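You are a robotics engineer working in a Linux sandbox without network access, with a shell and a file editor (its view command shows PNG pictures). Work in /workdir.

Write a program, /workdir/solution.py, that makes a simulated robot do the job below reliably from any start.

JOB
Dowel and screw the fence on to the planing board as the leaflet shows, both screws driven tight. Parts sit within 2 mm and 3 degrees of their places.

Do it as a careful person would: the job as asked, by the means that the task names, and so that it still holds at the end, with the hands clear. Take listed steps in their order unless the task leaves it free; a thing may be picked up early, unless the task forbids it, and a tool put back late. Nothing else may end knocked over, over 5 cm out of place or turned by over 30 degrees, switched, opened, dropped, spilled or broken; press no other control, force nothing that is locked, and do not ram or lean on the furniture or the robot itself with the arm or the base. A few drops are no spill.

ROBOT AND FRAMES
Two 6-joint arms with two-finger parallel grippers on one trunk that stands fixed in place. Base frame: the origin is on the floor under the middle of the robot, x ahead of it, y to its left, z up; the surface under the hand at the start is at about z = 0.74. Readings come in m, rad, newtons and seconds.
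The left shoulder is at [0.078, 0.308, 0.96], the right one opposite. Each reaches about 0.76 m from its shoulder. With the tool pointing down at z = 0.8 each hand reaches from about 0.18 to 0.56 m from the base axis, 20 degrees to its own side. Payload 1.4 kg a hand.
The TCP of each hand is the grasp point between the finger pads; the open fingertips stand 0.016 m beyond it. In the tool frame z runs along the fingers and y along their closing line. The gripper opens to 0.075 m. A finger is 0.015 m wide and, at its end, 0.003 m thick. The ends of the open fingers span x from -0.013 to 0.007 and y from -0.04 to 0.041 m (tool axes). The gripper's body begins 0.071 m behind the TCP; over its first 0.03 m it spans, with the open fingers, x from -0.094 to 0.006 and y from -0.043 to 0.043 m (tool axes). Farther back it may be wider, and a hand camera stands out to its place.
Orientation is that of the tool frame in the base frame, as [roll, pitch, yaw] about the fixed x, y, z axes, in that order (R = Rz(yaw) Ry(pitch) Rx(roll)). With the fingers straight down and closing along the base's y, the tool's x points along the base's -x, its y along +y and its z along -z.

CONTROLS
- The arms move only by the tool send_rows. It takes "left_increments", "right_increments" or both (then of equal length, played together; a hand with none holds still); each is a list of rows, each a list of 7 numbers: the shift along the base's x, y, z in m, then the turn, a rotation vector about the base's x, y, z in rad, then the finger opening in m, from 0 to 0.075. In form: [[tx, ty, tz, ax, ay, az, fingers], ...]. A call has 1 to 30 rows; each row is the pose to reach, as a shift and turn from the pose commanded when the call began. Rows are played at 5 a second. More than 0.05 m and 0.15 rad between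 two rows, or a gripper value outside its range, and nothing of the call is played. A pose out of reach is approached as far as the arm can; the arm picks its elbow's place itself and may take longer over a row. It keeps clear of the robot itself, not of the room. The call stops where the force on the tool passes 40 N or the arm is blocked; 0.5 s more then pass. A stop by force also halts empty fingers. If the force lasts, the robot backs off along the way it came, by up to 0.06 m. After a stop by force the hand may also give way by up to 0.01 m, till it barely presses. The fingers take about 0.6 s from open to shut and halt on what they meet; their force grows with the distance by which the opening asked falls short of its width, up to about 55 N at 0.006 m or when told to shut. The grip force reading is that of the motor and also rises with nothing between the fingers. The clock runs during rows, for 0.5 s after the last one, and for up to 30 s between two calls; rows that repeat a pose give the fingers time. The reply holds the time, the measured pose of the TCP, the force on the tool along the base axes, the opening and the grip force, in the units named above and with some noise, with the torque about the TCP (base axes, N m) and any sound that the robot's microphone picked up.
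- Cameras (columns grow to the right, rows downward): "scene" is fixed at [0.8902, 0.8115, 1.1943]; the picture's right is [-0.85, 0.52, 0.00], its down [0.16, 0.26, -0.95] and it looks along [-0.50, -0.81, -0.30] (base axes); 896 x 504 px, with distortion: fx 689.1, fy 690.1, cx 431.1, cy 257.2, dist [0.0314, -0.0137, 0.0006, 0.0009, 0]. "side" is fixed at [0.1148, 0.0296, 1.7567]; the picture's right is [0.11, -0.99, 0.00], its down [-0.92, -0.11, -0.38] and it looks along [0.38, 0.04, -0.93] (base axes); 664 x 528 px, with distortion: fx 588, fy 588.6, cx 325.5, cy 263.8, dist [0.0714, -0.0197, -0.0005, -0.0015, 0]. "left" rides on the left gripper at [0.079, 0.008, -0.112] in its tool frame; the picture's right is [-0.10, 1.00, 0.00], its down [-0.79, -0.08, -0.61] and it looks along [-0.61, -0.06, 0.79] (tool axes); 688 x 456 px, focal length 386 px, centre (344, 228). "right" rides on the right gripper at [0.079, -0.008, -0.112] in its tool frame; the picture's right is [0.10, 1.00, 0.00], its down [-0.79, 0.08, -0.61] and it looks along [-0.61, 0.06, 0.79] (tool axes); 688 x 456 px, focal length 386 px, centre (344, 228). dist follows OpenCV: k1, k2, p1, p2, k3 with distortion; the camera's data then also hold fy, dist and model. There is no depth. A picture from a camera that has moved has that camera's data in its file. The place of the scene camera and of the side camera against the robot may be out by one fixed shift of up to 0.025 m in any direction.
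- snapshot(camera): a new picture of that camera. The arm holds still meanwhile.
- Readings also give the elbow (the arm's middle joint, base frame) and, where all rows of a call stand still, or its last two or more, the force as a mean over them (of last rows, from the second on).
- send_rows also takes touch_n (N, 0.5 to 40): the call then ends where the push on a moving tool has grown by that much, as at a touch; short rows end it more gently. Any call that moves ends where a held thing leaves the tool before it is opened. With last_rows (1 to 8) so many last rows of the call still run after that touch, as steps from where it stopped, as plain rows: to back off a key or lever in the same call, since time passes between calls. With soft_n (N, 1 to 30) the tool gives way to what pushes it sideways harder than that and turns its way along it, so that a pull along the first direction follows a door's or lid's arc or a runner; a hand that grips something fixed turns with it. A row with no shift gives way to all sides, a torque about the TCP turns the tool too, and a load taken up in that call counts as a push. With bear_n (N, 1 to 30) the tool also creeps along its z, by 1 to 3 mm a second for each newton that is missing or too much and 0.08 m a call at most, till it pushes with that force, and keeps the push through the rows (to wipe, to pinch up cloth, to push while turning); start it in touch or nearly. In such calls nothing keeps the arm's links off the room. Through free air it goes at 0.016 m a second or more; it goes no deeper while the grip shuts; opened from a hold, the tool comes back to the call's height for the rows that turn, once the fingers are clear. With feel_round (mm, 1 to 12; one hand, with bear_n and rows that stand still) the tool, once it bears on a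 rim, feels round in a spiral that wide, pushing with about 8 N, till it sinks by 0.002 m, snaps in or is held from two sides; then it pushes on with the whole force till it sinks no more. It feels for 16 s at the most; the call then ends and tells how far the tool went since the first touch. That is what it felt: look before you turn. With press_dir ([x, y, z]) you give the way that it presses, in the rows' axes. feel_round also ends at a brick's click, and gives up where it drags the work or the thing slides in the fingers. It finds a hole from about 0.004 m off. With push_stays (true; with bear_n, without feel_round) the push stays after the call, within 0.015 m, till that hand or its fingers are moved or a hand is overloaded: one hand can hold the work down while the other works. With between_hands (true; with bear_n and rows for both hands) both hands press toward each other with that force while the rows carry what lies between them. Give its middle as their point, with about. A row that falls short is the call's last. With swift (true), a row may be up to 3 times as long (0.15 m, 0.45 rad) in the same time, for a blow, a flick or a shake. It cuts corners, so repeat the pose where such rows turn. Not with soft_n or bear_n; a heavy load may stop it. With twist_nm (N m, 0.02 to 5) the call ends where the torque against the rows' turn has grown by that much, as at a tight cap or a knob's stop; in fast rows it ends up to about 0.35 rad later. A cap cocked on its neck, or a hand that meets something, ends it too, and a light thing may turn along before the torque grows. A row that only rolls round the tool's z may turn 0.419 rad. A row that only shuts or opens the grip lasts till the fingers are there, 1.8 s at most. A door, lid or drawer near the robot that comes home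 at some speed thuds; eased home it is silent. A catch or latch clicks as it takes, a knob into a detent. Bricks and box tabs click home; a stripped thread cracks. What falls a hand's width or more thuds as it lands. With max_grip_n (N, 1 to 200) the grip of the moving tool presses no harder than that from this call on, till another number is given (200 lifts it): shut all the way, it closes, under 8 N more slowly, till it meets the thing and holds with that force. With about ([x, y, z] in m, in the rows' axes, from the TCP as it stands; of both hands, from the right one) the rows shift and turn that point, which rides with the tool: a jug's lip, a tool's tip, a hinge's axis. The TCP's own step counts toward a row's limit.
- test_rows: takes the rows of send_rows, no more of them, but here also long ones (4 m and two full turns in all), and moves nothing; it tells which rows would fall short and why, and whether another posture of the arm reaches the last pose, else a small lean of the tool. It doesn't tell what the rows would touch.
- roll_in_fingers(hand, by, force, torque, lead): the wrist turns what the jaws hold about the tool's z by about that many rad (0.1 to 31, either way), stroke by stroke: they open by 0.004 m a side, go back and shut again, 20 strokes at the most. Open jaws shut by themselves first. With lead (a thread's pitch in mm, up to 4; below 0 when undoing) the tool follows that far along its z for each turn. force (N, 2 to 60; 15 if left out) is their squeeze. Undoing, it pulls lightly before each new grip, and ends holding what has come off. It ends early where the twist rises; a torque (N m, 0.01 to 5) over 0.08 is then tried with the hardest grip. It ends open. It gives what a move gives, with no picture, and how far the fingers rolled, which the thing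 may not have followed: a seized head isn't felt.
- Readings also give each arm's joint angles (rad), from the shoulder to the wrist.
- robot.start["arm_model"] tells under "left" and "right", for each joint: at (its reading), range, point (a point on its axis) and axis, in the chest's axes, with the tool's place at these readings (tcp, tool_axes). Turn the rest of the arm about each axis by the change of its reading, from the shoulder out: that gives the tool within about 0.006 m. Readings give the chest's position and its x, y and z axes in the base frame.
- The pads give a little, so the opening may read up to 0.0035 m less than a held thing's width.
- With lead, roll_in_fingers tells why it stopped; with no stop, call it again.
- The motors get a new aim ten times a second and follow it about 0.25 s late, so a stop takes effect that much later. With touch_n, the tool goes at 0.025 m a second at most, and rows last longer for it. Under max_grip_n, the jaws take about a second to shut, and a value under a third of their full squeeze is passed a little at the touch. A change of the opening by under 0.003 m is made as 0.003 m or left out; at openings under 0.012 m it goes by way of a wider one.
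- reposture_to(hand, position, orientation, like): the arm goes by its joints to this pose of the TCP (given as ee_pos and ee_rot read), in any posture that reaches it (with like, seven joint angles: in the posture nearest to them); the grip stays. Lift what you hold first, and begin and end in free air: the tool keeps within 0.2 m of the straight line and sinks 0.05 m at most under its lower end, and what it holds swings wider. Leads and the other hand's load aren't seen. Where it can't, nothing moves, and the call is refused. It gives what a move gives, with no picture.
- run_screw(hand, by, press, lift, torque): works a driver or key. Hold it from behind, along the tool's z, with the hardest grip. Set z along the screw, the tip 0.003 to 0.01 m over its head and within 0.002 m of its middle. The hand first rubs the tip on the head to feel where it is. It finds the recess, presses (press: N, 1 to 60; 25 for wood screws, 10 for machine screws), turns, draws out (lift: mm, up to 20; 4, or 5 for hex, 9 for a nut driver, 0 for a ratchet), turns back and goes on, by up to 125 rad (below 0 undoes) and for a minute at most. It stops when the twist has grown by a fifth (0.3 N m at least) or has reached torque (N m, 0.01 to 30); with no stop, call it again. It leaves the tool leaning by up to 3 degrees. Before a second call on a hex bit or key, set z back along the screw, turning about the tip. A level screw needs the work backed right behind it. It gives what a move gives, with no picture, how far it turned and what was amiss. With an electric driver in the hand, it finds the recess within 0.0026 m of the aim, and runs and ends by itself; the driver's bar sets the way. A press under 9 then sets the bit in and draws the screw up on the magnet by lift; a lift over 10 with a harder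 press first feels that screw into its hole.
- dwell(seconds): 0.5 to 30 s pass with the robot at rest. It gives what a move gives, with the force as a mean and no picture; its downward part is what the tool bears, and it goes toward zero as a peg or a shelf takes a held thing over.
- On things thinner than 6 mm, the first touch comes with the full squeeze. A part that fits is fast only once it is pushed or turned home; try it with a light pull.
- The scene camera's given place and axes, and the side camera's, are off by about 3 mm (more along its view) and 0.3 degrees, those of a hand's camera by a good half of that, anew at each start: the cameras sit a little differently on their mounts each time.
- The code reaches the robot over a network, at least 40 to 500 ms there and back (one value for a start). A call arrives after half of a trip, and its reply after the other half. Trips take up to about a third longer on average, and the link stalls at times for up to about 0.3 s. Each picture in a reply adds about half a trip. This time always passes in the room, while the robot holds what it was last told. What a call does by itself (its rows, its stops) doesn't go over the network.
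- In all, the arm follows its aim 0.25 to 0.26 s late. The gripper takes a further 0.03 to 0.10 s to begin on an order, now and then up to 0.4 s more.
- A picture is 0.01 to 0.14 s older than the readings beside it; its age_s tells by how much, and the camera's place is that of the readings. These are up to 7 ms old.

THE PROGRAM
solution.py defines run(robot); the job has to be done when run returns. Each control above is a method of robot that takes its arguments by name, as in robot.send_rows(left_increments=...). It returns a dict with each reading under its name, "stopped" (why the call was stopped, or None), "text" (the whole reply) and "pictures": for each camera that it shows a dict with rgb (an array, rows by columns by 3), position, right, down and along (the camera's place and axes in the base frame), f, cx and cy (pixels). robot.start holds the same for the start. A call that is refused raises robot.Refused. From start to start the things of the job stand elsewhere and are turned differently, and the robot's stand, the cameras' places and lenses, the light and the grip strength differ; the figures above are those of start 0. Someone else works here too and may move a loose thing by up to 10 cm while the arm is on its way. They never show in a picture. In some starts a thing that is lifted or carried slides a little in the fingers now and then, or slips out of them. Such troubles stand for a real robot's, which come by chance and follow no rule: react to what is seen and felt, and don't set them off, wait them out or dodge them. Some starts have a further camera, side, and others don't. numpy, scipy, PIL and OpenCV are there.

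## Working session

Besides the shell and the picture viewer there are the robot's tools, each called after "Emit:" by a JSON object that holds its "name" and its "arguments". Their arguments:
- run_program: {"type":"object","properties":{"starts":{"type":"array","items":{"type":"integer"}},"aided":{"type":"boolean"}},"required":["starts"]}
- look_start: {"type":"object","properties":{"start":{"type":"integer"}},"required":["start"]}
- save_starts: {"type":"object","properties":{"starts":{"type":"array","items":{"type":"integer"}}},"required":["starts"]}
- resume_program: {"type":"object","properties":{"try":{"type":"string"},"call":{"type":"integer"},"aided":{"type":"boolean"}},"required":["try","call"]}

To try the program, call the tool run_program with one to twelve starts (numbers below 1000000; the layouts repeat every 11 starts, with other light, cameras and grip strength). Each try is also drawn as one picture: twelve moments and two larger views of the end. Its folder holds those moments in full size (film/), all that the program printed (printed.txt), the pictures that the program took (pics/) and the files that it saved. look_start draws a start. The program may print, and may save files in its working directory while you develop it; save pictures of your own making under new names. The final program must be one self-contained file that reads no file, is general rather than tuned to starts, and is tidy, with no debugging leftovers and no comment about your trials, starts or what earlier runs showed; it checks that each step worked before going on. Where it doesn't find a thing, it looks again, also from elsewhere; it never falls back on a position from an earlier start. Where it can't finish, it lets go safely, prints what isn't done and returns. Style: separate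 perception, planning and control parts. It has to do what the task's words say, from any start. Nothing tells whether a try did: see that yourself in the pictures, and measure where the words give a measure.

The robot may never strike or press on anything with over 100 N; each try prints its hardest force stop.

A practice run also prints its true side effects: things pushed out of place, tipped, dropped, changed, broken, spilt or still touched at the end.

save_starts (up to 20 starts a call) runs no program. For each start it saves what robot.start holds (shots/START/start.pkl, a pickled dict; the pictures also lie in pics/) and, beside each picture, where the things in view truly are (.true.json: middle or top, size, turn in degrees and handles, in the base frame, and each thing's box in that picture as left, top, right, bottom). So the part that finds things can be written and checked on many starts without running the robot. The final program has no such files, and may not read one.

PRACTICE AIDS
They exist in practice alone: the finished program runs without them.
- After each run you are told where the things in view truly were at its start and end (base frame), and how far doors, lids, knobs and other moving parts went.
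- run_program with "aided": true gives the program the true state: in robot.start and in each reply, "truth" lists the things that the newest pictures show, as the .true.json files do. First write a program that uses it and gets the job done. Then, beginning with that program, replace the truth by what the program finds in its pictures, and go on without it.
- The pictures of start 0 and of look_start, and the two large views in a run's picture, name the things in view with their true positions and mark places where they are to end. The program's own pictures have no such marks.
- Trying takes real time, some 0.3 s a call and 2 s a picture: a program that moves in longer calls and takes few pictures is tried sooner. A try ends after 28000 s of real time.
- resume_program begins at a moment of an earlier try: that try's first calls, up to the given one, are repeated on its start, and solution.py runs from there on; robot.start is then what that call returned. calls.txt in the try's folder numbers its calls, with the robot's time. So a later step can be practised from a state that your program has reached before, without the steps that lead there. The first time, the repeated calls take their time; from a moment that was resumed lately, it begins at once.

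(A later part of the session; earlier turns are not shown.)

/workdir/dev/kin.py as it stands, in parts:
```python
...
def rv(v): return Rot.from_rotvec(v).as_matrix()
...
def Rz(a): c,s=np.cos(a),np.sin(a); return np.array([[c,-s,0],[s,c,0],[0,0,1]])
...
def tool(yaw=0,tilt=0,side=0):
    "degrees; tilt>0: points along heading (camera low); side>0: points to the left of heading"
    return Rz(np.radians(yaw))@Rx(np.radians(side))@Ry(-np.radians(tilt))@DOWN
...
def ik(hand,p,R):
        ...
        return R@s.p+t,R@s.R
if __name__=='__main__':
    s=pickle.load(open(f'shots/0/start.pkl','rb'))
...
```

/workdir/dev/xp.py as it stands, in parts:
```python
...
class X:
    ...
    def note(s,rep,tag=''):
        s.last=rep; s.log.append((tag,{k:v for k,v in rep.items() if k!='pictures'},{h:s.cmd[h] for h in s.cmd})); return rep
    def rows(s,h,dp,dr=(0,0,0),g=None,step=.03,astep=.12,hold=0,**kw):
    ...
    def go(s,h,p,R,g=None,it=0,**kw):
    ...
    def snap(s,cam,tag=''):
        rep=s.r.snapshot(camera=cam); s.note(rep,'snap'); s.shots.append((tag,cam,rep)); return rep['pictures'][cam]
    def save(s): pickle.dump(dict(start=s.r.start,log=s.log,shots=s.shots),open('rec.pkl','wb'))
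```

```bash
cd /workdir; ls runs/002_start0 runs/002_start0/pics | head -70 | tr '\n' ' '; cut -c1-400 runs/002_start0/printed.txt | head -60; head -5 runs/002_start0/calls.txt | cut -c1-300
cat > dev/mont.py <<'E'
import sys,pickle,cv2,numpy as np
def mont(ims,name,cols=3,sc=1,tags=None):
    out=[]
    H=max(i.shape[0] for i in ims);W=max(i.shape[1] for i in ims)
    for k,im in enumerate(ims):
        c=np.zeros((H,W,3),np.uint8); c[:im.shape[0],:im.shape[1]]=im[:,:,::-1] if im.ndim==3 else im[:,:,None]
        c=cv2.resize(c,None,fx=sc,fy=sc,interpolation=cv2.INTER_AREA if sc<1 else cv2.INTER_CUBIC)
        if tags: cv2.putText(c,str(tags[k]),(5,18),0,0.55,(0,255,255),2)
        out.append(c)
    while len(out)%cols: out.append(out[0]*0)
    cv2.imwrite(name,np.vstack([np.hstack(out[i:i+cols]) for i in range(0,len(out),cols)]))
if __name__=='__main__':
    d=pickle.load(open(sys.argv[1]+'/rec.pkl','rb')); idx=eval(sys.argv[2]) if len(sys.argv)>2 else range(len(d['shots']))
    sh=[d['shots'][i] for i in idx]
    mont([r['pictures'][c]['rgb'] for t,c,r in sh],'/workdir/v/m.png',int(sys.argv[3]) if len(sys.argv)>3 else 3,float(sys.argv[4]) if len(sys.argv)>4 else 1,[f'{i} {t}' for i,(t,c,r) in zip(idx,sh)])
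E
python3 dev/mont.py runs/002_start0 "range(16)" 4 0.7
```

```text
runs/002_start0: calls.txt film film.png pics printed.txt rec.pkl solution.py  runs/002_start0/pics: 000_left.json 000_left.png 000_right.json 000_right.png 000_scene.json 000_scene.png 000_side.json 000_side.png 002_right.json 002_right.png 004_right.json 004_right.png 007_right.json 007_right.png 009_right.json 009_right.png 011_right.json 011_right.png 014_right.json 014_right.png 016_right.json 016_right.png 019_right.json 019_right.png 021_right.json 021_right.png 023_right.json 023_right.png 026_right.json 026_right.png 029_right.json 029_right.png 031_right.json 031_right.png 034_right.json 034_right.png 036_right.json 036_right.png 040_left.json 040_left.png 041_scene.json 041_scene.png 042_side.json 042_side.png /workdir/runs/002_start0
clock: 1.4
left_ee_pos: [0.2864, 0.4249, 0.9573]
left_ee_rot: [3.121, -0.009, -3.141]
left_ft_force: [-0.1, 0.1, -0.7]
left_moment: [0.03, 0.01, 0.0]
left_grip_width: 0.0749
left_grasp_force: 0.1
left_joint angles: [-0.419, 0.101, 0.0, 1.81, 1.229, 1.593, -0.419]
left_elbow: [0.1028, 0.3192, 1.2229]
right_ee_pos: [0.3796, -0.2172, 0.8998]
right_ee_rot: [3.14, 0.002, -3.141]
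right_ft_force: [-3.7, -0.4, -1.4]
right_moment: [-0.01, -0.01, 0.02]
right_grip_width: 0.0749
right_grasp_force: 0.1
right_joint angles: [0.222, 0.419, 0.0, 1.635, 1.086, 1.569, 0.223]
right_elbow: [0.184, -0.2719, 1.2008]
right joints allow a turn about the tool's z of: [1.92, -2.269]
chest position: [-0.0002, -0.0, 0.9598]
chest axes: [[1.0, 0.0, 0.0], [0.0, 1.0, 0.0], [0.0, 0.0, 1.0]] []
0 (array([-0.4,  2.8, -0.2]), array([ 0.09, -0.11,  0.03])) [-3.7, -0.4, -1.4] [-0.01, -0.01, 0.02] 1.4 1.7
taken dict_keys(['stopped', 'text', 'taken', 'truth', 'pictures']) [{'name': 'rebated birch bed', 'centre': [0.449, -0.182, 0.752], 'size': [0.26, 0.19, 0.024], 'yaw': 95.0, 'tilt': 180, 'foot_top_z': [0.74, 0.764]}, {'name': 'walnut fence', 'centre': [0.638, 0.02, 0.751], 'size': [0.14, 0.04, 0.022], 'yaw': -179.0, 'tilt': 0, 'foot_top_z': [0.74, 0.762]}, {'name': 'wooden dowel', 'centre': [0.609
1 (array([0.5, 1.9, 0.3]), array([-0.03, -0.11, -0.21])) [-2.4, 0.2, 0.0] [-0.06, 0.04, -0.05] 3.5 4.7
2 (array([ 0.8,  1.1, -2.3]), array([ 0.19,  0.4 , -0.14])) [3.2, 1.0, -0.2] [0.03, 0.06, 0.01] 5.5 7.5
3 (array([ 0.2,  0.3, -2.6]), array([ 0.41,  0.62, -0.33])) [1.7, -0.4, -0.4] [0.02, 0.0, 0.0] 7.5 10.8
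4 (array([ 0. , -0.2, -2.9]), array([ 0.31,  0.71, -0.07])) [1.6, 0.4, -1.3] [0.09, 0.02, 0.0] 9.4 13.6
5 (array([ 0.3, -0.4,  1.8]), array([-0.19, -0.31, -0.52])) [-3.5, -1.0, -0.7] [-0.02, -0.06, -0.01] 12.6 16.5
6 (array([0.2, 1.1, 2.4]), array([-0.05, -0.21,  0.02])) [2.0, 0.5, -0.7] [0.0, 0.02, -0.04] 15.1 20.5
7 (array([-0.6,  0.5, -2.3]), array([ 0.2 ,  0.34, -0.2 ])) [4.3, 2.5, -0.5] [-0.04, 0.08, -0.04] 17.8 23.8
8 (array([1.7, 0.3, 1.1]), array([ 0.26, -0.41, -0.01])) [3.7, 0.8, -0.1] [0.05, 0.05, 0.03] 20.1 28.3
9 (array([0.2, 0.6, 1.1]), array([ 0.29,  0.1 , -0.2 ])) [-3.2, -3.0, 1.7] [0.04, 0.01, 0.02] 22.2 31.0
10 (array([1. , 2.5, 1. ]), array([ 0.44, -0.46, -0.25])) [-4.0, -1.8, 1.2] [0.03, -0.05, -0.05] 24.1 33.6
11 (array([ 1. , -2. , -0.9]), array([-0.28,  0.26,  0.05])) [4.3, 1.8, 0.1] [-0.05, 0.06, 0.05] 29.8 40.8
12 (array([ 0.3, -0.3,  0.7]), array([-0.3 , -0.28,  0.44])) [-1.7, -0.2, -0.6] [0.01, -0.01, 0.01] 32.4 44.9
13 (array([ 2.1,  1.3, -1.9]), array([-0.02, -0.29, -0.21])) [1.5, 0.2, 0.4] [-0.02, 0.01, 0.0] 35.8 48.6
1 1.4 s send_rows
2 1.8 s snapshot
3 3.5 s send_rows
4 3.8 s snapshot
5 5.5 s send_rows
```

View /workdir/v/m.png

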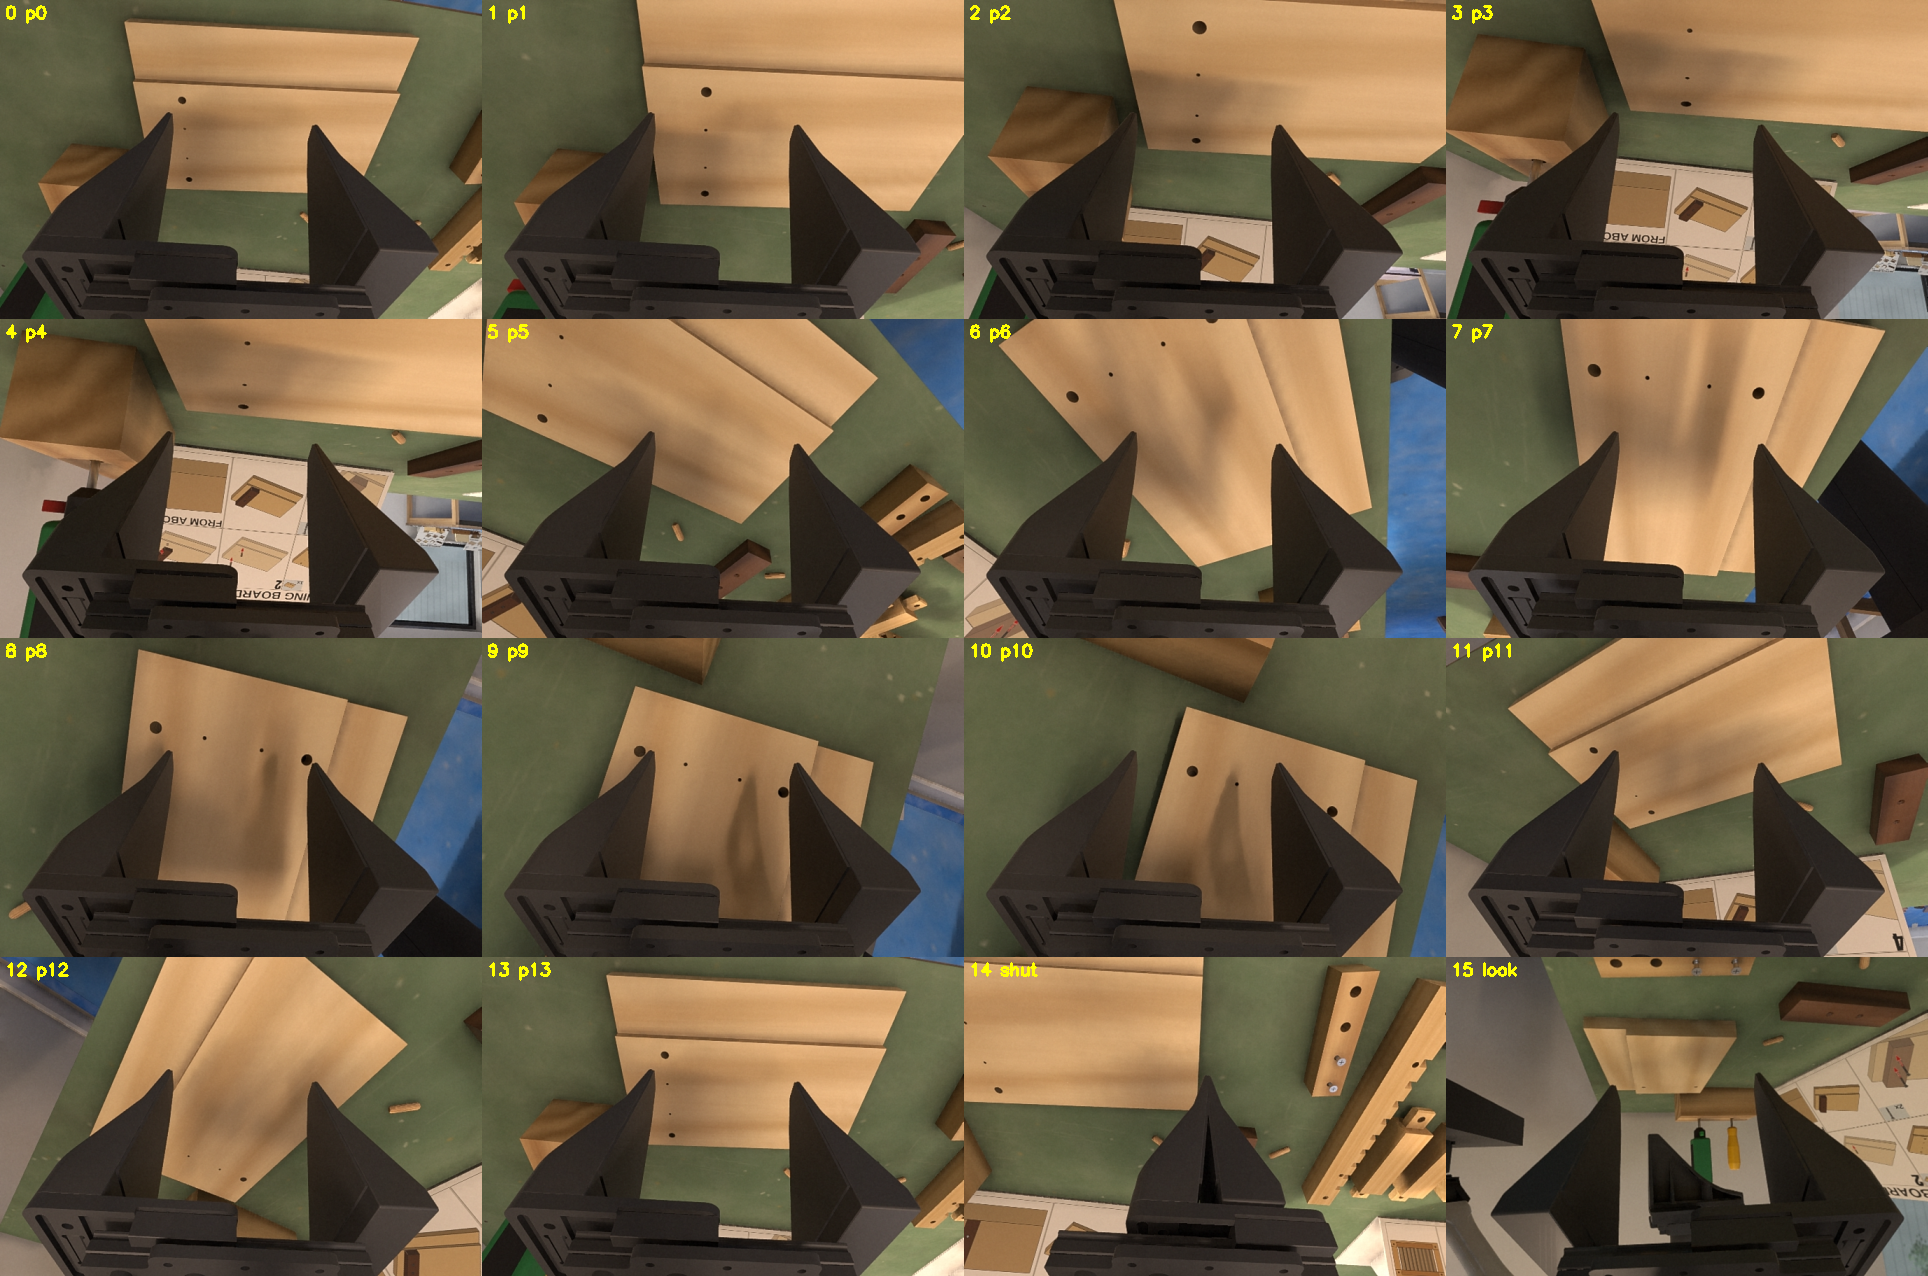

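```bash
cd /workdir; cat > /tmp/a.py <<'E'
import sys; sys.path.insert(0,'dev')
from mont import *
d=pickle.load(open('runs/002_start0/rec.pkl','rb'))
im=lambda i:d['shots'][i][2]['pictures'][d['shots'][i][1]]['rgb']
z=lambda a,k:cv2.resize(a,None,fx=k,fy=k,interpolation=cv2.INTER_CUBIC)
mont([z(im(8)[60:220,400:620],3),z(im(15)[220:380,250:470],3),z(im(14)[60:220,450:670],3),z(im(14)[150:310,240:460],3),z(im(1)[60:220,190:410],3),z(im(16)[40:280,330:660],2)],'v/m.png',3)
E
python3 /tmp/a.py
```

```text
(no output)
```

View /workdir/v/m.png

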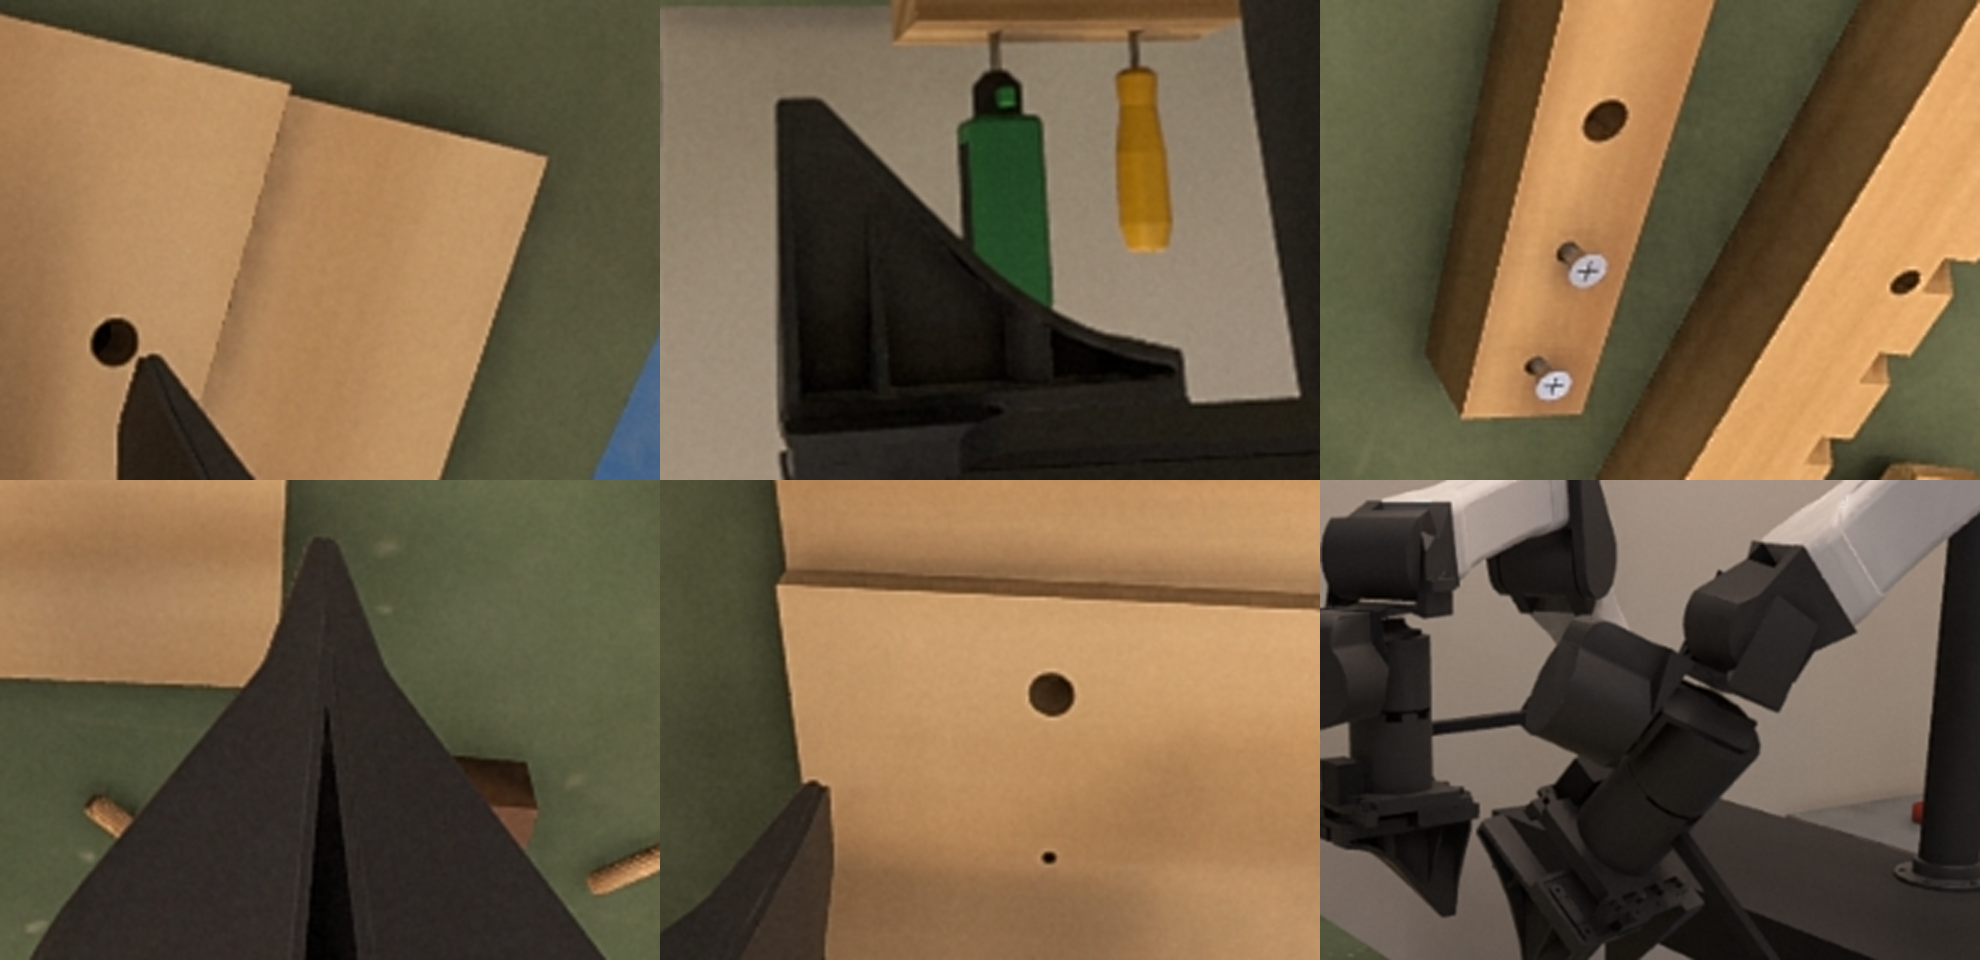

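```bash
cd /workdir; cat > /tmp/a.py <<'E'
import sys; sys.path.insert(0,'dev')
from mont import *
S=[pickle.load(open(f'shots/{i}/start.pkl','rb')) for i in range(20)]
mont([s['pictures']['right']['rgb'] for s in S],'v/m.png',5,.55,list(range(20)))
H=[]
for s in S:
    im=cv2.GaussianBlur(s['pictures']['right']['rgb'].astype(np.float32),(0,0),1)+4
    u=np.log(im[...,0]/im[...,1]);v=np.log(im[...,2]/im[...,1])
    h,_,_=np.histogram2d(v.ravel(),u.ravel(),bins=200,range=[[-1,.6],[-.8,.8]])
    h=np.clip(np.log1p(h)*30,0,255).astype(np.uint8); h[125,:]=np.maximum(h[125,:],60);h[:,100]=np.maximum(h[:,100],60)
    H.append(h)
    rgb=s['pictures']['right']['rgb']
    print(np.median(rgb[370:400,200:320].reshape(-1,3),0),np.median(rgb[300:340,500:540].reshape(-1,3),0),np.median(rgb[380:420,560:590].reshape(-1,3),0),np.percentile(rgb[...,0],99))
mont(H,'v/m2.png',10,1,list(range(20)))
E
python3 /tmp/a.py
```

```text
[43. 37. 32.] [50. 43. 38.] [97. 86. 80.] 253.0
[37. 29. 25.] [48. 39. 35.] [83. 68. 63.] 254.0
[38. 32. 28.] [40. 34. 31.] [113. 100.  93.] 217.0
[30. 26. 22.] [31. 28. 24.] [129. 118. 105.] 195.0
[39. 34. 31.] [42. 38. 35.] [92. 82. 77.] 201.0
[55. 48. 42.] [60.  52.  46.5] [117. 106.  99.] 255.0
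[52. 42. 35.] [55. 45. 39.] [143. 129. 123.] 245.0
[41. 34. 29.] [43. 36. 32.] [143. 127. 119.] 255.0
[41. 35. 31.] [44. 39. 35.] [80. 74. 70.] 201.0
[42. 36. 30.] [43. 37. 32.] [95. 86. 79.] 217.0
[45. 39. 34.] [49. 43. 39.] [104.  92.  85.] 224.0
[46. 39. 34.] [52. 44. 40.] [212. 183. 154.] 243.0
[54. 45. 38.] [55. 46. 40.] [151. 139. 132.] 240.0
[41. 31. 24.] [43. 32. 26.] [159. 135. 120.] 252.0
[36. 33. 28.] [40.  37.  33.5] [101.  96.  89.] 218.0
[33. 30. 26.] [40. 37. 33.] [166. 186. 141.] 253.0
[42. 35. 29.] [45. 37. 33.] [99. 87. 80.] 214.0
[43. 37. 32.] [45. 40. 36.] [100.  93.  87.] 227.0
[28. 26. 24.] [28. 27. 26.] [135. 145. 139.] 199.0
[39. 33. 30.] [41. 36. 34.] [100.  90.  85.] 201.0
```

View /workdir/v/m.png

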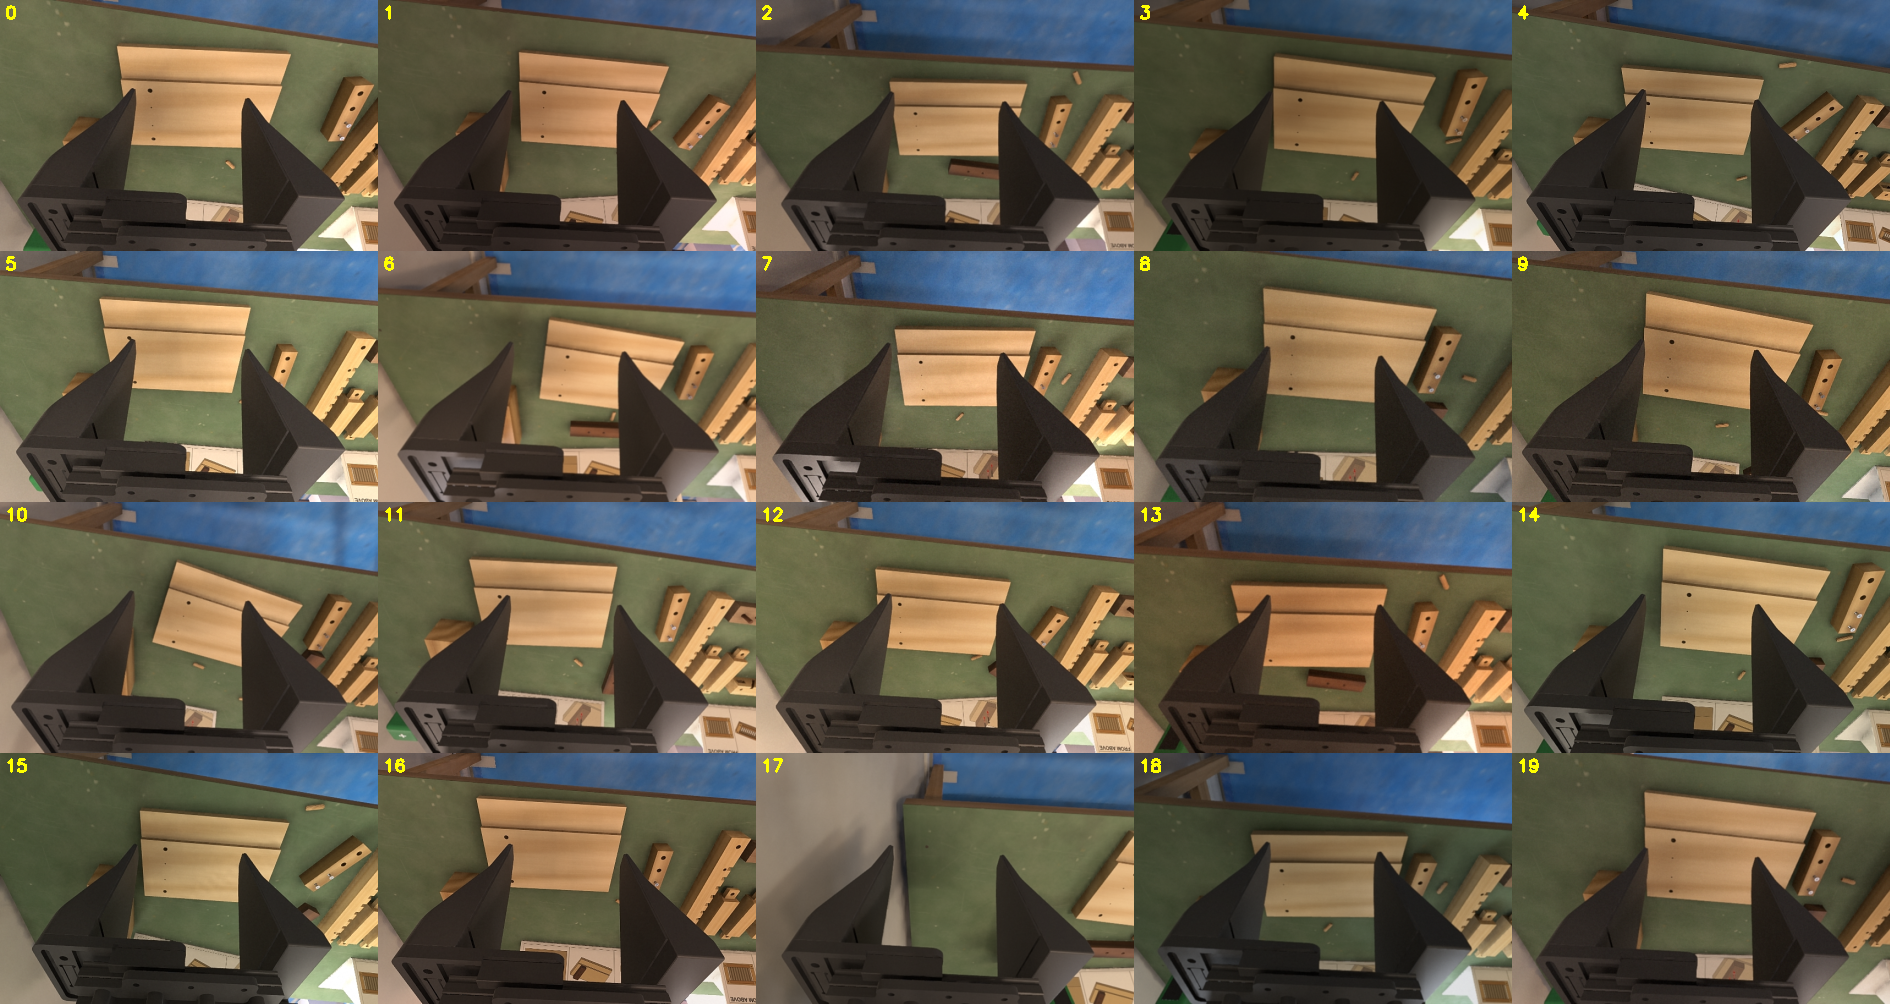

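View /workdir/v/m2.png

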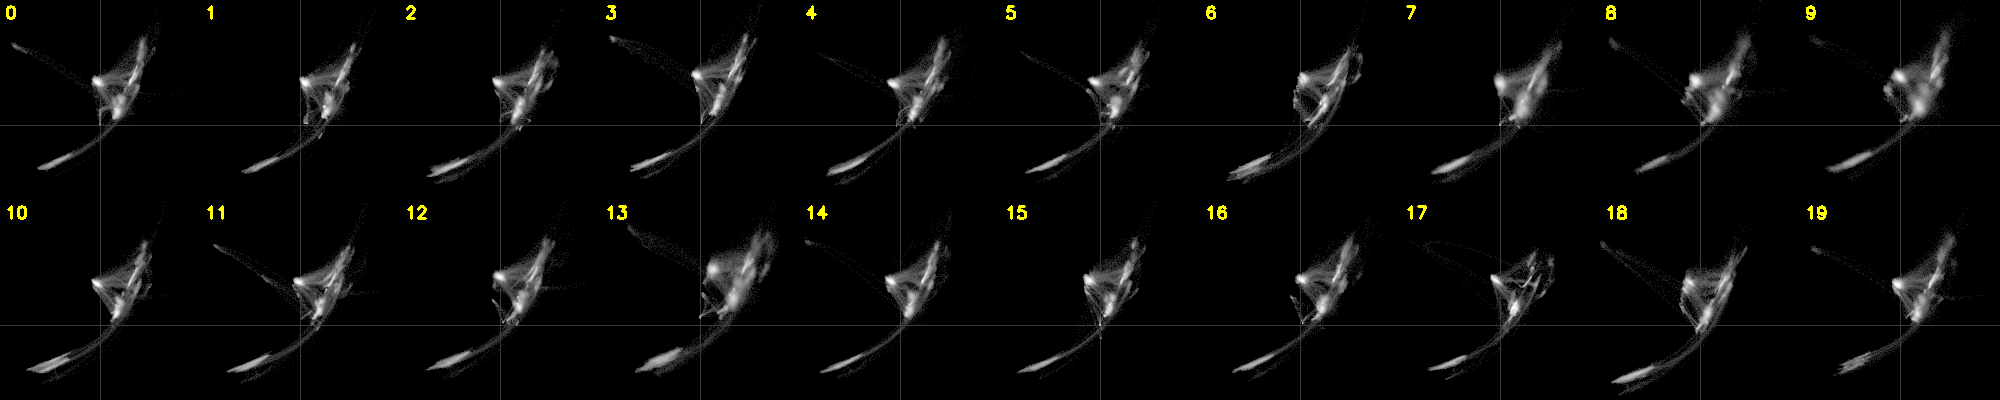

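```bash
cd /workdir; cat > dev/vis0.py <<'E'
import numpy as np, cv2, pickle
from kin import *
def T(R=np.eye(3),p=(0,0,0)):
    M=np.eye(4);M[:3,:3]=R;M[:3,3]=p;return M
def inv(M): return T(M[:3,:3].T,-M[:3,:3].T@M[:3,3])
def ap(M,P): return np.asarray(P)@M[:3,:3].T+M[:3,3]
def tw(x): return T(rv(x[3:]),x[:3])
def untw(M): return np.r_[M[:3,3],Rot.from_matrix(M[:3,:3]).as_rotvec()]
def orth(R): u,_,v=np.linalg.svd(R); return u@v
class View:
    def __init__(s,pic,rd,h):
        s.rgb=pic['rgb'].astype(np.float32); s.f=pic['f'];s.c=np.array([pic['cx'],pic['cy']]); s.h=h
        s.cam=T(orth(np.c_[pic['right'],pic['down'],pic['along']]),pic['position'])
        s.tool=T(Rot.from_euler('xyz',rd[h+'_ee_rot']).as_matrix(),rd[h+'_ee_pos']); s.q=np.array(rd[h+'_joint angles'])[[0,1,3,4,5,6]]; s.w=rd[h+'_grip_width']
        s.mount=inv(s.tool)@s.cam
        im=cv2.GaussianBlur(s.rgb,(0,0),1)+4
        u=np.log(im[...,0]/im[...,1]);v=np.log(im[...,2]/im[...,1])
        g=np.array([np.median(u[420:450,250:420]),np.median(v[420:450,250:420])])
        m=g+[-.19,-.22]
        for i in range(5):
            k=(np.hypot(u-m[0],v-m[1])<.08)
            if k.sum()>500: m=np.array([u[k].mean(),v[k].mean()])
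        s.u=u-m[0];s.v=v-m[1];s.L=np.log(im[...,1]/np.median(im[...,1][k]))
        s.table=(s.u<.1)&(s.v<.15)&(s.v>-.25)
        s.wood=(s.u>.18)&(s.v<.12)&(s.L>-.6)
        s.grip=(s.v>.1)&(s.u>.08)&(s.L<-.3)
    def px(s,Pc): return s.f*Pc[...,:2]/np.maximum(Pc[...,2:],1e-3)+s.c-OFF
OFF=0.5
def samp(im,xy):
    xy=xy.astype(np.float32); sh=xy.shape[:-1]
    o=cv2.remap(im,xy.reshape(sh[0],-1,2),None,cv2.INTER_LINEAR,borderMode=cv2.BORDER_REPLICATE)
    return o.reshape(sh+im.shape[2:])
def bed_edges(g):
    xs,zr,hx,hy,hd,hp,rd,rp=g
    P=[];D=[];N=[]
    def poly(c):
        for a,b in zip(c,c[1:]+c[:1]):
            a=np.array(a);b=np.array(b)
            if a[2]<.02 and a[0]==xs and b[0]==xs: continue
            n=40 if abs(a[1]-b[1])>.1 else (24 if a[2]>.02 else 8); t=(np.arange(n)+.5)/n; d=(b-a)/np.linalg.norm(b-a)
            P.extend(a+t[:,None]*(b-a));N.extend([[d[1],-d[0],0]]*n);D.extend([0]*n)
    poly([(xs,-.13,.024),(.095,-.13,.024),(.095,.13,.024),(xs,.13,.024)])
    poly([(-.095,-.13,zr),(xs,-.13,zr),(xs,.13,zr),(-.095,.13,zr)])
    for dx,r in ((-hd,rd),(hd,rd),(-hp,rp),(hp,rp)):
        for a in np.arange(12)/12*2*np.pi:
            P.append([hx+dx+r*np.cos(a),hy+r*np.sin(a),.024]);N.append([-np.cos(a),-np.sin(a),0]);D.append(1 if r==rd else 2)
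    return np.array(P),np.array(N),np.array(D)
def coarse(v,M0,P,N,rng,sig=(.01,.06)):
    w=v.wood.astype(np.float32)-v.table.astype(np.float32)
    piv=inv(v.mount)[:3,3]
    mu=np.zeros(6);sd=np.r_[[sig[0]]*3,[sig[1]]*3]; C=np.diag(sd**2)
    for d in (.02,.015,.012,.008,.006,.004,.003,.002):
        ww=cv2.GaussianBlur(w,(0,0),d*600); ww[[0,-1]]=0; ww[:,[0,-1]]=0
        X=rng.multivariate_normal(mu,C,600); Rm=Rot.from_rotvec(X[:,3:]).as_matrix()
        sc=0
        for sg in (1,-1):
            Q=ap(M0,P-sg*d*N)-piv; Q=np.einsum('nij,kj->nki',Rm,Q)+piv+X[:,None,:3]
            sc=sc+sg*samp(ww,v.px(Q)).sum(1)
        e=X[np.argsort(-sc)[:40]]; mu=e.mean(0); C=np.cov(e.T)*1.3
    return T(p=piv)@tw(mu)@T(p=-piv)@M0
def measure(v,M,P,N,r):
    Q=ap(M,P); p=v.px(Q); Tn=np.c_[-N[:,1],N[:,0],N[:,2]*0]
    t=v.px(ap(M,P+1e-4*Tn))-p; t/=np.linalg.norm(t,axis=1)[:,None]+1e-12; n=np.c_[t[:,1],-t[:,0]]
    n*=np.sign(((v.px(ap(M,P+1e-4*N))-p)*n).sum(1))[:,None]
    s=np.arange(-r-2,r+2.01,.5); xy=p[:,None]+s[None,:,None]*n[:,None]
    pr=sum(samp(v.rgb,xy+k*t[:,None]) for k in (-.7,0,.7))/3
    g=(pr[:,:-2]-pr[:,2:])@np.array([.7,.2,.1]); g=np.maximum(g,0); s1=s[1:-1]
    k=np.argmax(g*(np.abs(s1)<=r),1); k=np.clip(k,2,len(s1)-3); i=np.arange(len(k))
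    W=np.stack([g[i,k+j] for j in range(-2,3)],1); W=np.maximum(W-.4*W[:,2:3],0); off=s1[k]+.5*(W@np.arange(-2,3))/(W.sum(1)+1e-9)
    e=p+off[:,None]*n
    ok=(g[i,k]>6)&(Q[:,2]>.03)&(e[:,0]>4)&(e[:,0]<683)&(e[:,1]>4)&(e[:,1]<451)
    gm=cv2.dilate(cv2.morphologyEx(v.grip.astype(np.uint8),cv2.MORPH_OPEN,np.ones((7,7))),np.ones((13,13))).astype(np.float32)
    ok&=samp(gm,e[:,None])[:,0]<.5
    ok&=samp(v.wood.astype(np.float32),(e-3*n)[:,None])[:,0]>.5
    return e,n,ok
def fit(v,M,P,N,D):
    for r in (10,6,4,3,2,2):
        e,n,ok=measure(v,M,P,N,r); ok&=(D==0)|(r<5)
        for it in range(4):
            res=lambda x:((v.px(ap(M@tw(x),P))-e)*n).sum(1)[ok]
            r0=res(np.zeros(6)); J=np.stack([(res(d)-r0)/1e-6 for d in np.eye(6)*1e-6],1); w=1/(1+(r0/(r*.2))**2)
            H=J.T@(J*w[:,None])+np.diag([1e3]*3+[1e2]*3)
            M=M@tw(-np.linalg.solve(H,J.T@(w*r0)))
    return M,(e,n,ok),r0,H
def views(path):
    d=pickle.load(open(path+'/rec.pkl','rb')); out=[]; last=d['start']; k=0
    for tag,rep,cmd in d['log']:
        if tag=='snap':
            t,c,r=d['shots'][k];k+=1
            if c in('left','right'): v=View(r['pictures'][c],last,c); v.tag=t; out.append(v)
        else: last=rep
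    return out,d
def draw(v,M,P,e=None,ok=None):
    im=v.rgb.astype(np.uint8).copy()
    for p in v.px(ap(M,P)): cv2.circle(im,tuple(np.int32(np.clip(p,-999,999)*16)),16,(255,0,0),-1,cv2.LINE_AA,4)
    if e is not None:
        for p in e[ok]: cv2.circle(im,tuple(np.int32(p*16)),16,(0,255,255),-1,cv2.LINE_AA,4)
    return im
E
cat > /tmp/a.py <<'E'
import sys; sys.path.insert(0,'dev')
from vis0 import *; from mont import mont
from scipy.optimize import least_squares
V,d=views('runs/002_start0')
g=np.array([-.045,.016,.025,-.09,.052,.02,.004,.0014])
B=T(Rz(np.radians(5)),[.449,-.182,.74]); rng=np.random.default_rng(0)
P,N,D=bed_edges(g); k=(D==0)&~((P[:,0]==g[0])); k&=np.arange(len(P))%2==0
Ms=[coarse(v,inv(v.cam)@B,P[k],N[k],rng) for v in V]
for rep in range(3):
    P,N,D=bed_edges(g); F=[fit(v,M,P,N,D) for v,M in zip(V,Ms)]; Ms=[f[0] for f in F]
    use=[0,1,2,5,6,7,8,9,10,11,12,13]
    def res(x):
        P,N,D=bed_edges(x[:8]); out=[]
        for j,i in enumerate(use):
            e,n,ok=F[i][1]; out.append(((V[i].px(ap(Ms[i]@tw(x[8+6*j:14+6*j]),P))-e)*n).sum(1)[ok])
        return np.concatenate(out)
    r=least_squares(res,np.r_[g,np.zeros(6*len(use))],loss='cauchy',f_scale=.5,x_scale=.001,max_nfev=15); g=r.x[:8]; print(g*1000,np.median(np.abs(r.fun)))
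for v,f in zip(V,F):
    tr=B@inv(f[0])@inv(v.mount); E=untw(inv(v.tool)@tr)
    print(v.tag,f[1][2].sum(),round(np.median(np.abs(f[2])),2),'tool-frame',np.round(E[:3]*1000,1),np.round(np.degrees(E[3:]),2),'base',np.round(v.tool[:3,:3]@E[:3]*1000,1),np.round(np.degrees(v.tool[:3,:3]@E[3:]),2))
mont([draw(v,f[0],P,f[1][0],f[1][2]) for v,f in zip(V,F)],'v/m.png',4,.6)
E
time python3 /tmp/a.py
```

```text
[-44.9811  16.0364  24.8934 -84.5152  53.3846  18.0919   1.0498   7.0983] 0.05808755180117684
[-44.9785  16.0459  25.0002 -84.7967  53.1385  22.6706   3.3972   6.7578] 0.0581500200634023
[-44.9592  16.0613  24.9809 -85.0253  53.0482  23.5975   3.9245   4.8869] 0.06295847766468328
p0 176 0.11 tool-frame [-2.6  0.9 -0.8] [-0.5  -0.17 -2.49] base [2.6 0.9 0.8] [ 0.49 -0.17  2.49]
p1 123 0.13 tool-frame [-2.7  0.6 -0.8] [-0.69 -0.27 -2.49] base [2.7 0.5 0.8] [ 0.68 -0.28  2.5 ]
p2 98 0.13 tool-frame [-2.5 -1.  -0.5] [-0.71 -0.28 -2.41] base [ 2.2 -1.   1.3] [-0.14 -0.29  2.5 ]
p3 66 0.12 tool-frame [-2.3 -0.1 -3.8] [ 0.01  0.85 -2.19] base [-0.3 -0.1  4.4] [-1.23  0.84  1.81]
p4 66 0.1 tool-frame [-1.  -1.7 -2.4] [-0.69 -0.44 -2.58] base [-1.  -1.7  2.4] [-1.31 -0.45  2.33]
p5 110 0.03 tool-frame [-4.1 -2.2  0. ] [-0.18 -0.22 -2.24] base [ 4.6  0.1 -0. ] [ 0.25 -0.1   2.24]
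p6 110 0.06 tool-frame [-4.8 -1.3 -0.3] [-0.13 -0.49 -2.5 ] base [3.5 3.5 0.3] [ 0.48 -0.13  2.5 ]
p7 115 0.08 tool-frame [-5.5 -2.5 -0.3] [ 0.18 -0.53 -2.49] base [2.  5.6 0.3] [ 0.56 -0.14  2.48]
p8 102 0.1 tool-frame [-3.1 -3.3  0.3] [ 0.01 -0.63 -2.14] base [ 2.7  3.3 -1.5] [0.45 0.98 1.95]
p9 77 0.07 tool-frame [-2.8 -3.   1. ] [-0.1  -0.6  -1.95] base [ 2.6  2.  -2.7] [0.21 1.55 1.31]
p10 98 0.07 tool-frame [-4.4 -3.6 -0.5] [ 0.1  -0.55 -2.13] base [ 2.6  4.3 -2.7] [0.15 1.52 1.59]
p11 156 0.04 tool-frame [-2.  -1.2 -0.1] [-0.18  0.17 -2.32] base [ 1.1 -2.   0.5] [-0.1   0.27  2.32]
p12 127 0.04 tool-frame [-0.3 -1.4 -0.3] [-0.17  0.06 -2.71] base [-1.  -0.9  0.3] [ 0.12 -0.1   2.71]
p13 176 0.1 tool-frame [-2.7  1.2 -0.5] [-0.5  -0.25 -2.5 ] base [2.8 1.2 0.5] [ 0.48 -0.25  2.5 ]
shut 92 0.11 tool-frame [ 93.7  -9.1 -13.7] [ -1.1  -15.92  -2.4 ] base [-93.8  -9.5  13. ] [  1.14 -15.94   2.29]
look 157 0.32 tool-frame [-16.7  -1.1  12.6] [-0.34  5.12 -1.64] base [  4.4 -20.3   2.8] [4.69 2.22 1.42]
real	0m4.817s
user	0m6.309s
sys	0m0.273s
```

View /workdir/v/m.png

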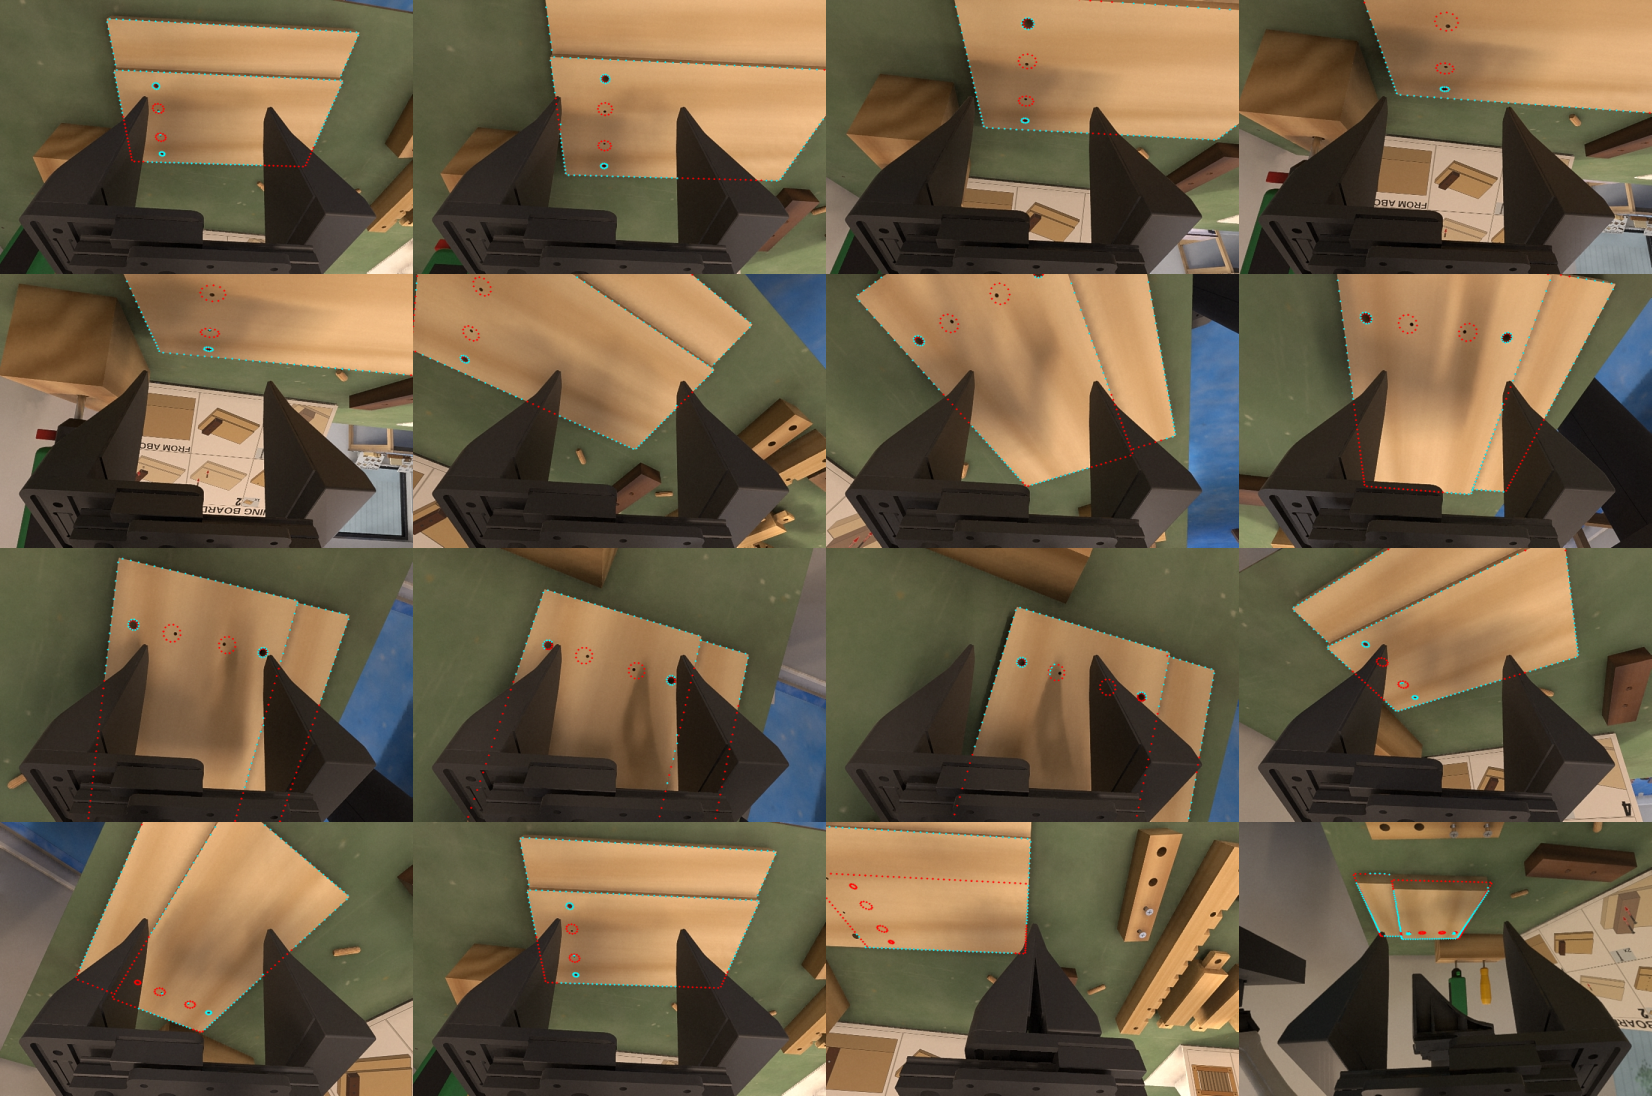

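```bash
cd /workdir; cat > solution.py <<'E'
import sys,os,time; sys.path.insert(0,'/workdir/dev')
from xp import *
def run(robot):
    x=X(robot)
    try:
        bed=[t for t in robot.start['truth'] if 'bed' in t['name']][0]; c=np.array(bed['centre']); c[2]=.764
        rng=np.random.default_rng(1)
        for h in ('right','left'):
            n=0
            yaws=[0,0,20,45,70,95,105,105,80,40,10,-20,-50,-70,-40,-10,0,0,15,30] if h=='right' else [-10,-30,-50,-70,-90,-70,-50,-30,-10,10,-20,-40]
            for yaw in yaws:
                for k in range(3000):
                    R=tool(yaw+rng.uniform(-8,8),rng.uniform(-45,35),rng.uniform(-15,15))
                    look=R@np.array([-.42,0,.907]); d=rng.uniform(.19,.33)
                    cam=c+np.r_[rng.uniform(-.03,.03,2),0]-d*look; p=cam-R@[.079,0,-.112]
                    q,sl,m=ik(h,p,R)
                    if sl>.01 and m>.08 and .86<p[2]<1.0 and p[1]>c[1]-.1 and p[0]<.58 and p[0]>.27: break
                else: print('none',h,yaw); continue
                x.go(h,p,R,g=.075); x.snap(h,f'{h[0]}{n}'); n+=1
            if h=='right': x.go(h,[.33,-.25,1.0],tool(0,10)); x.go(h,[.28,-.42,1.0],tool(-20,10))
    finally: x.save()
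E
```

```text
(no output)
```

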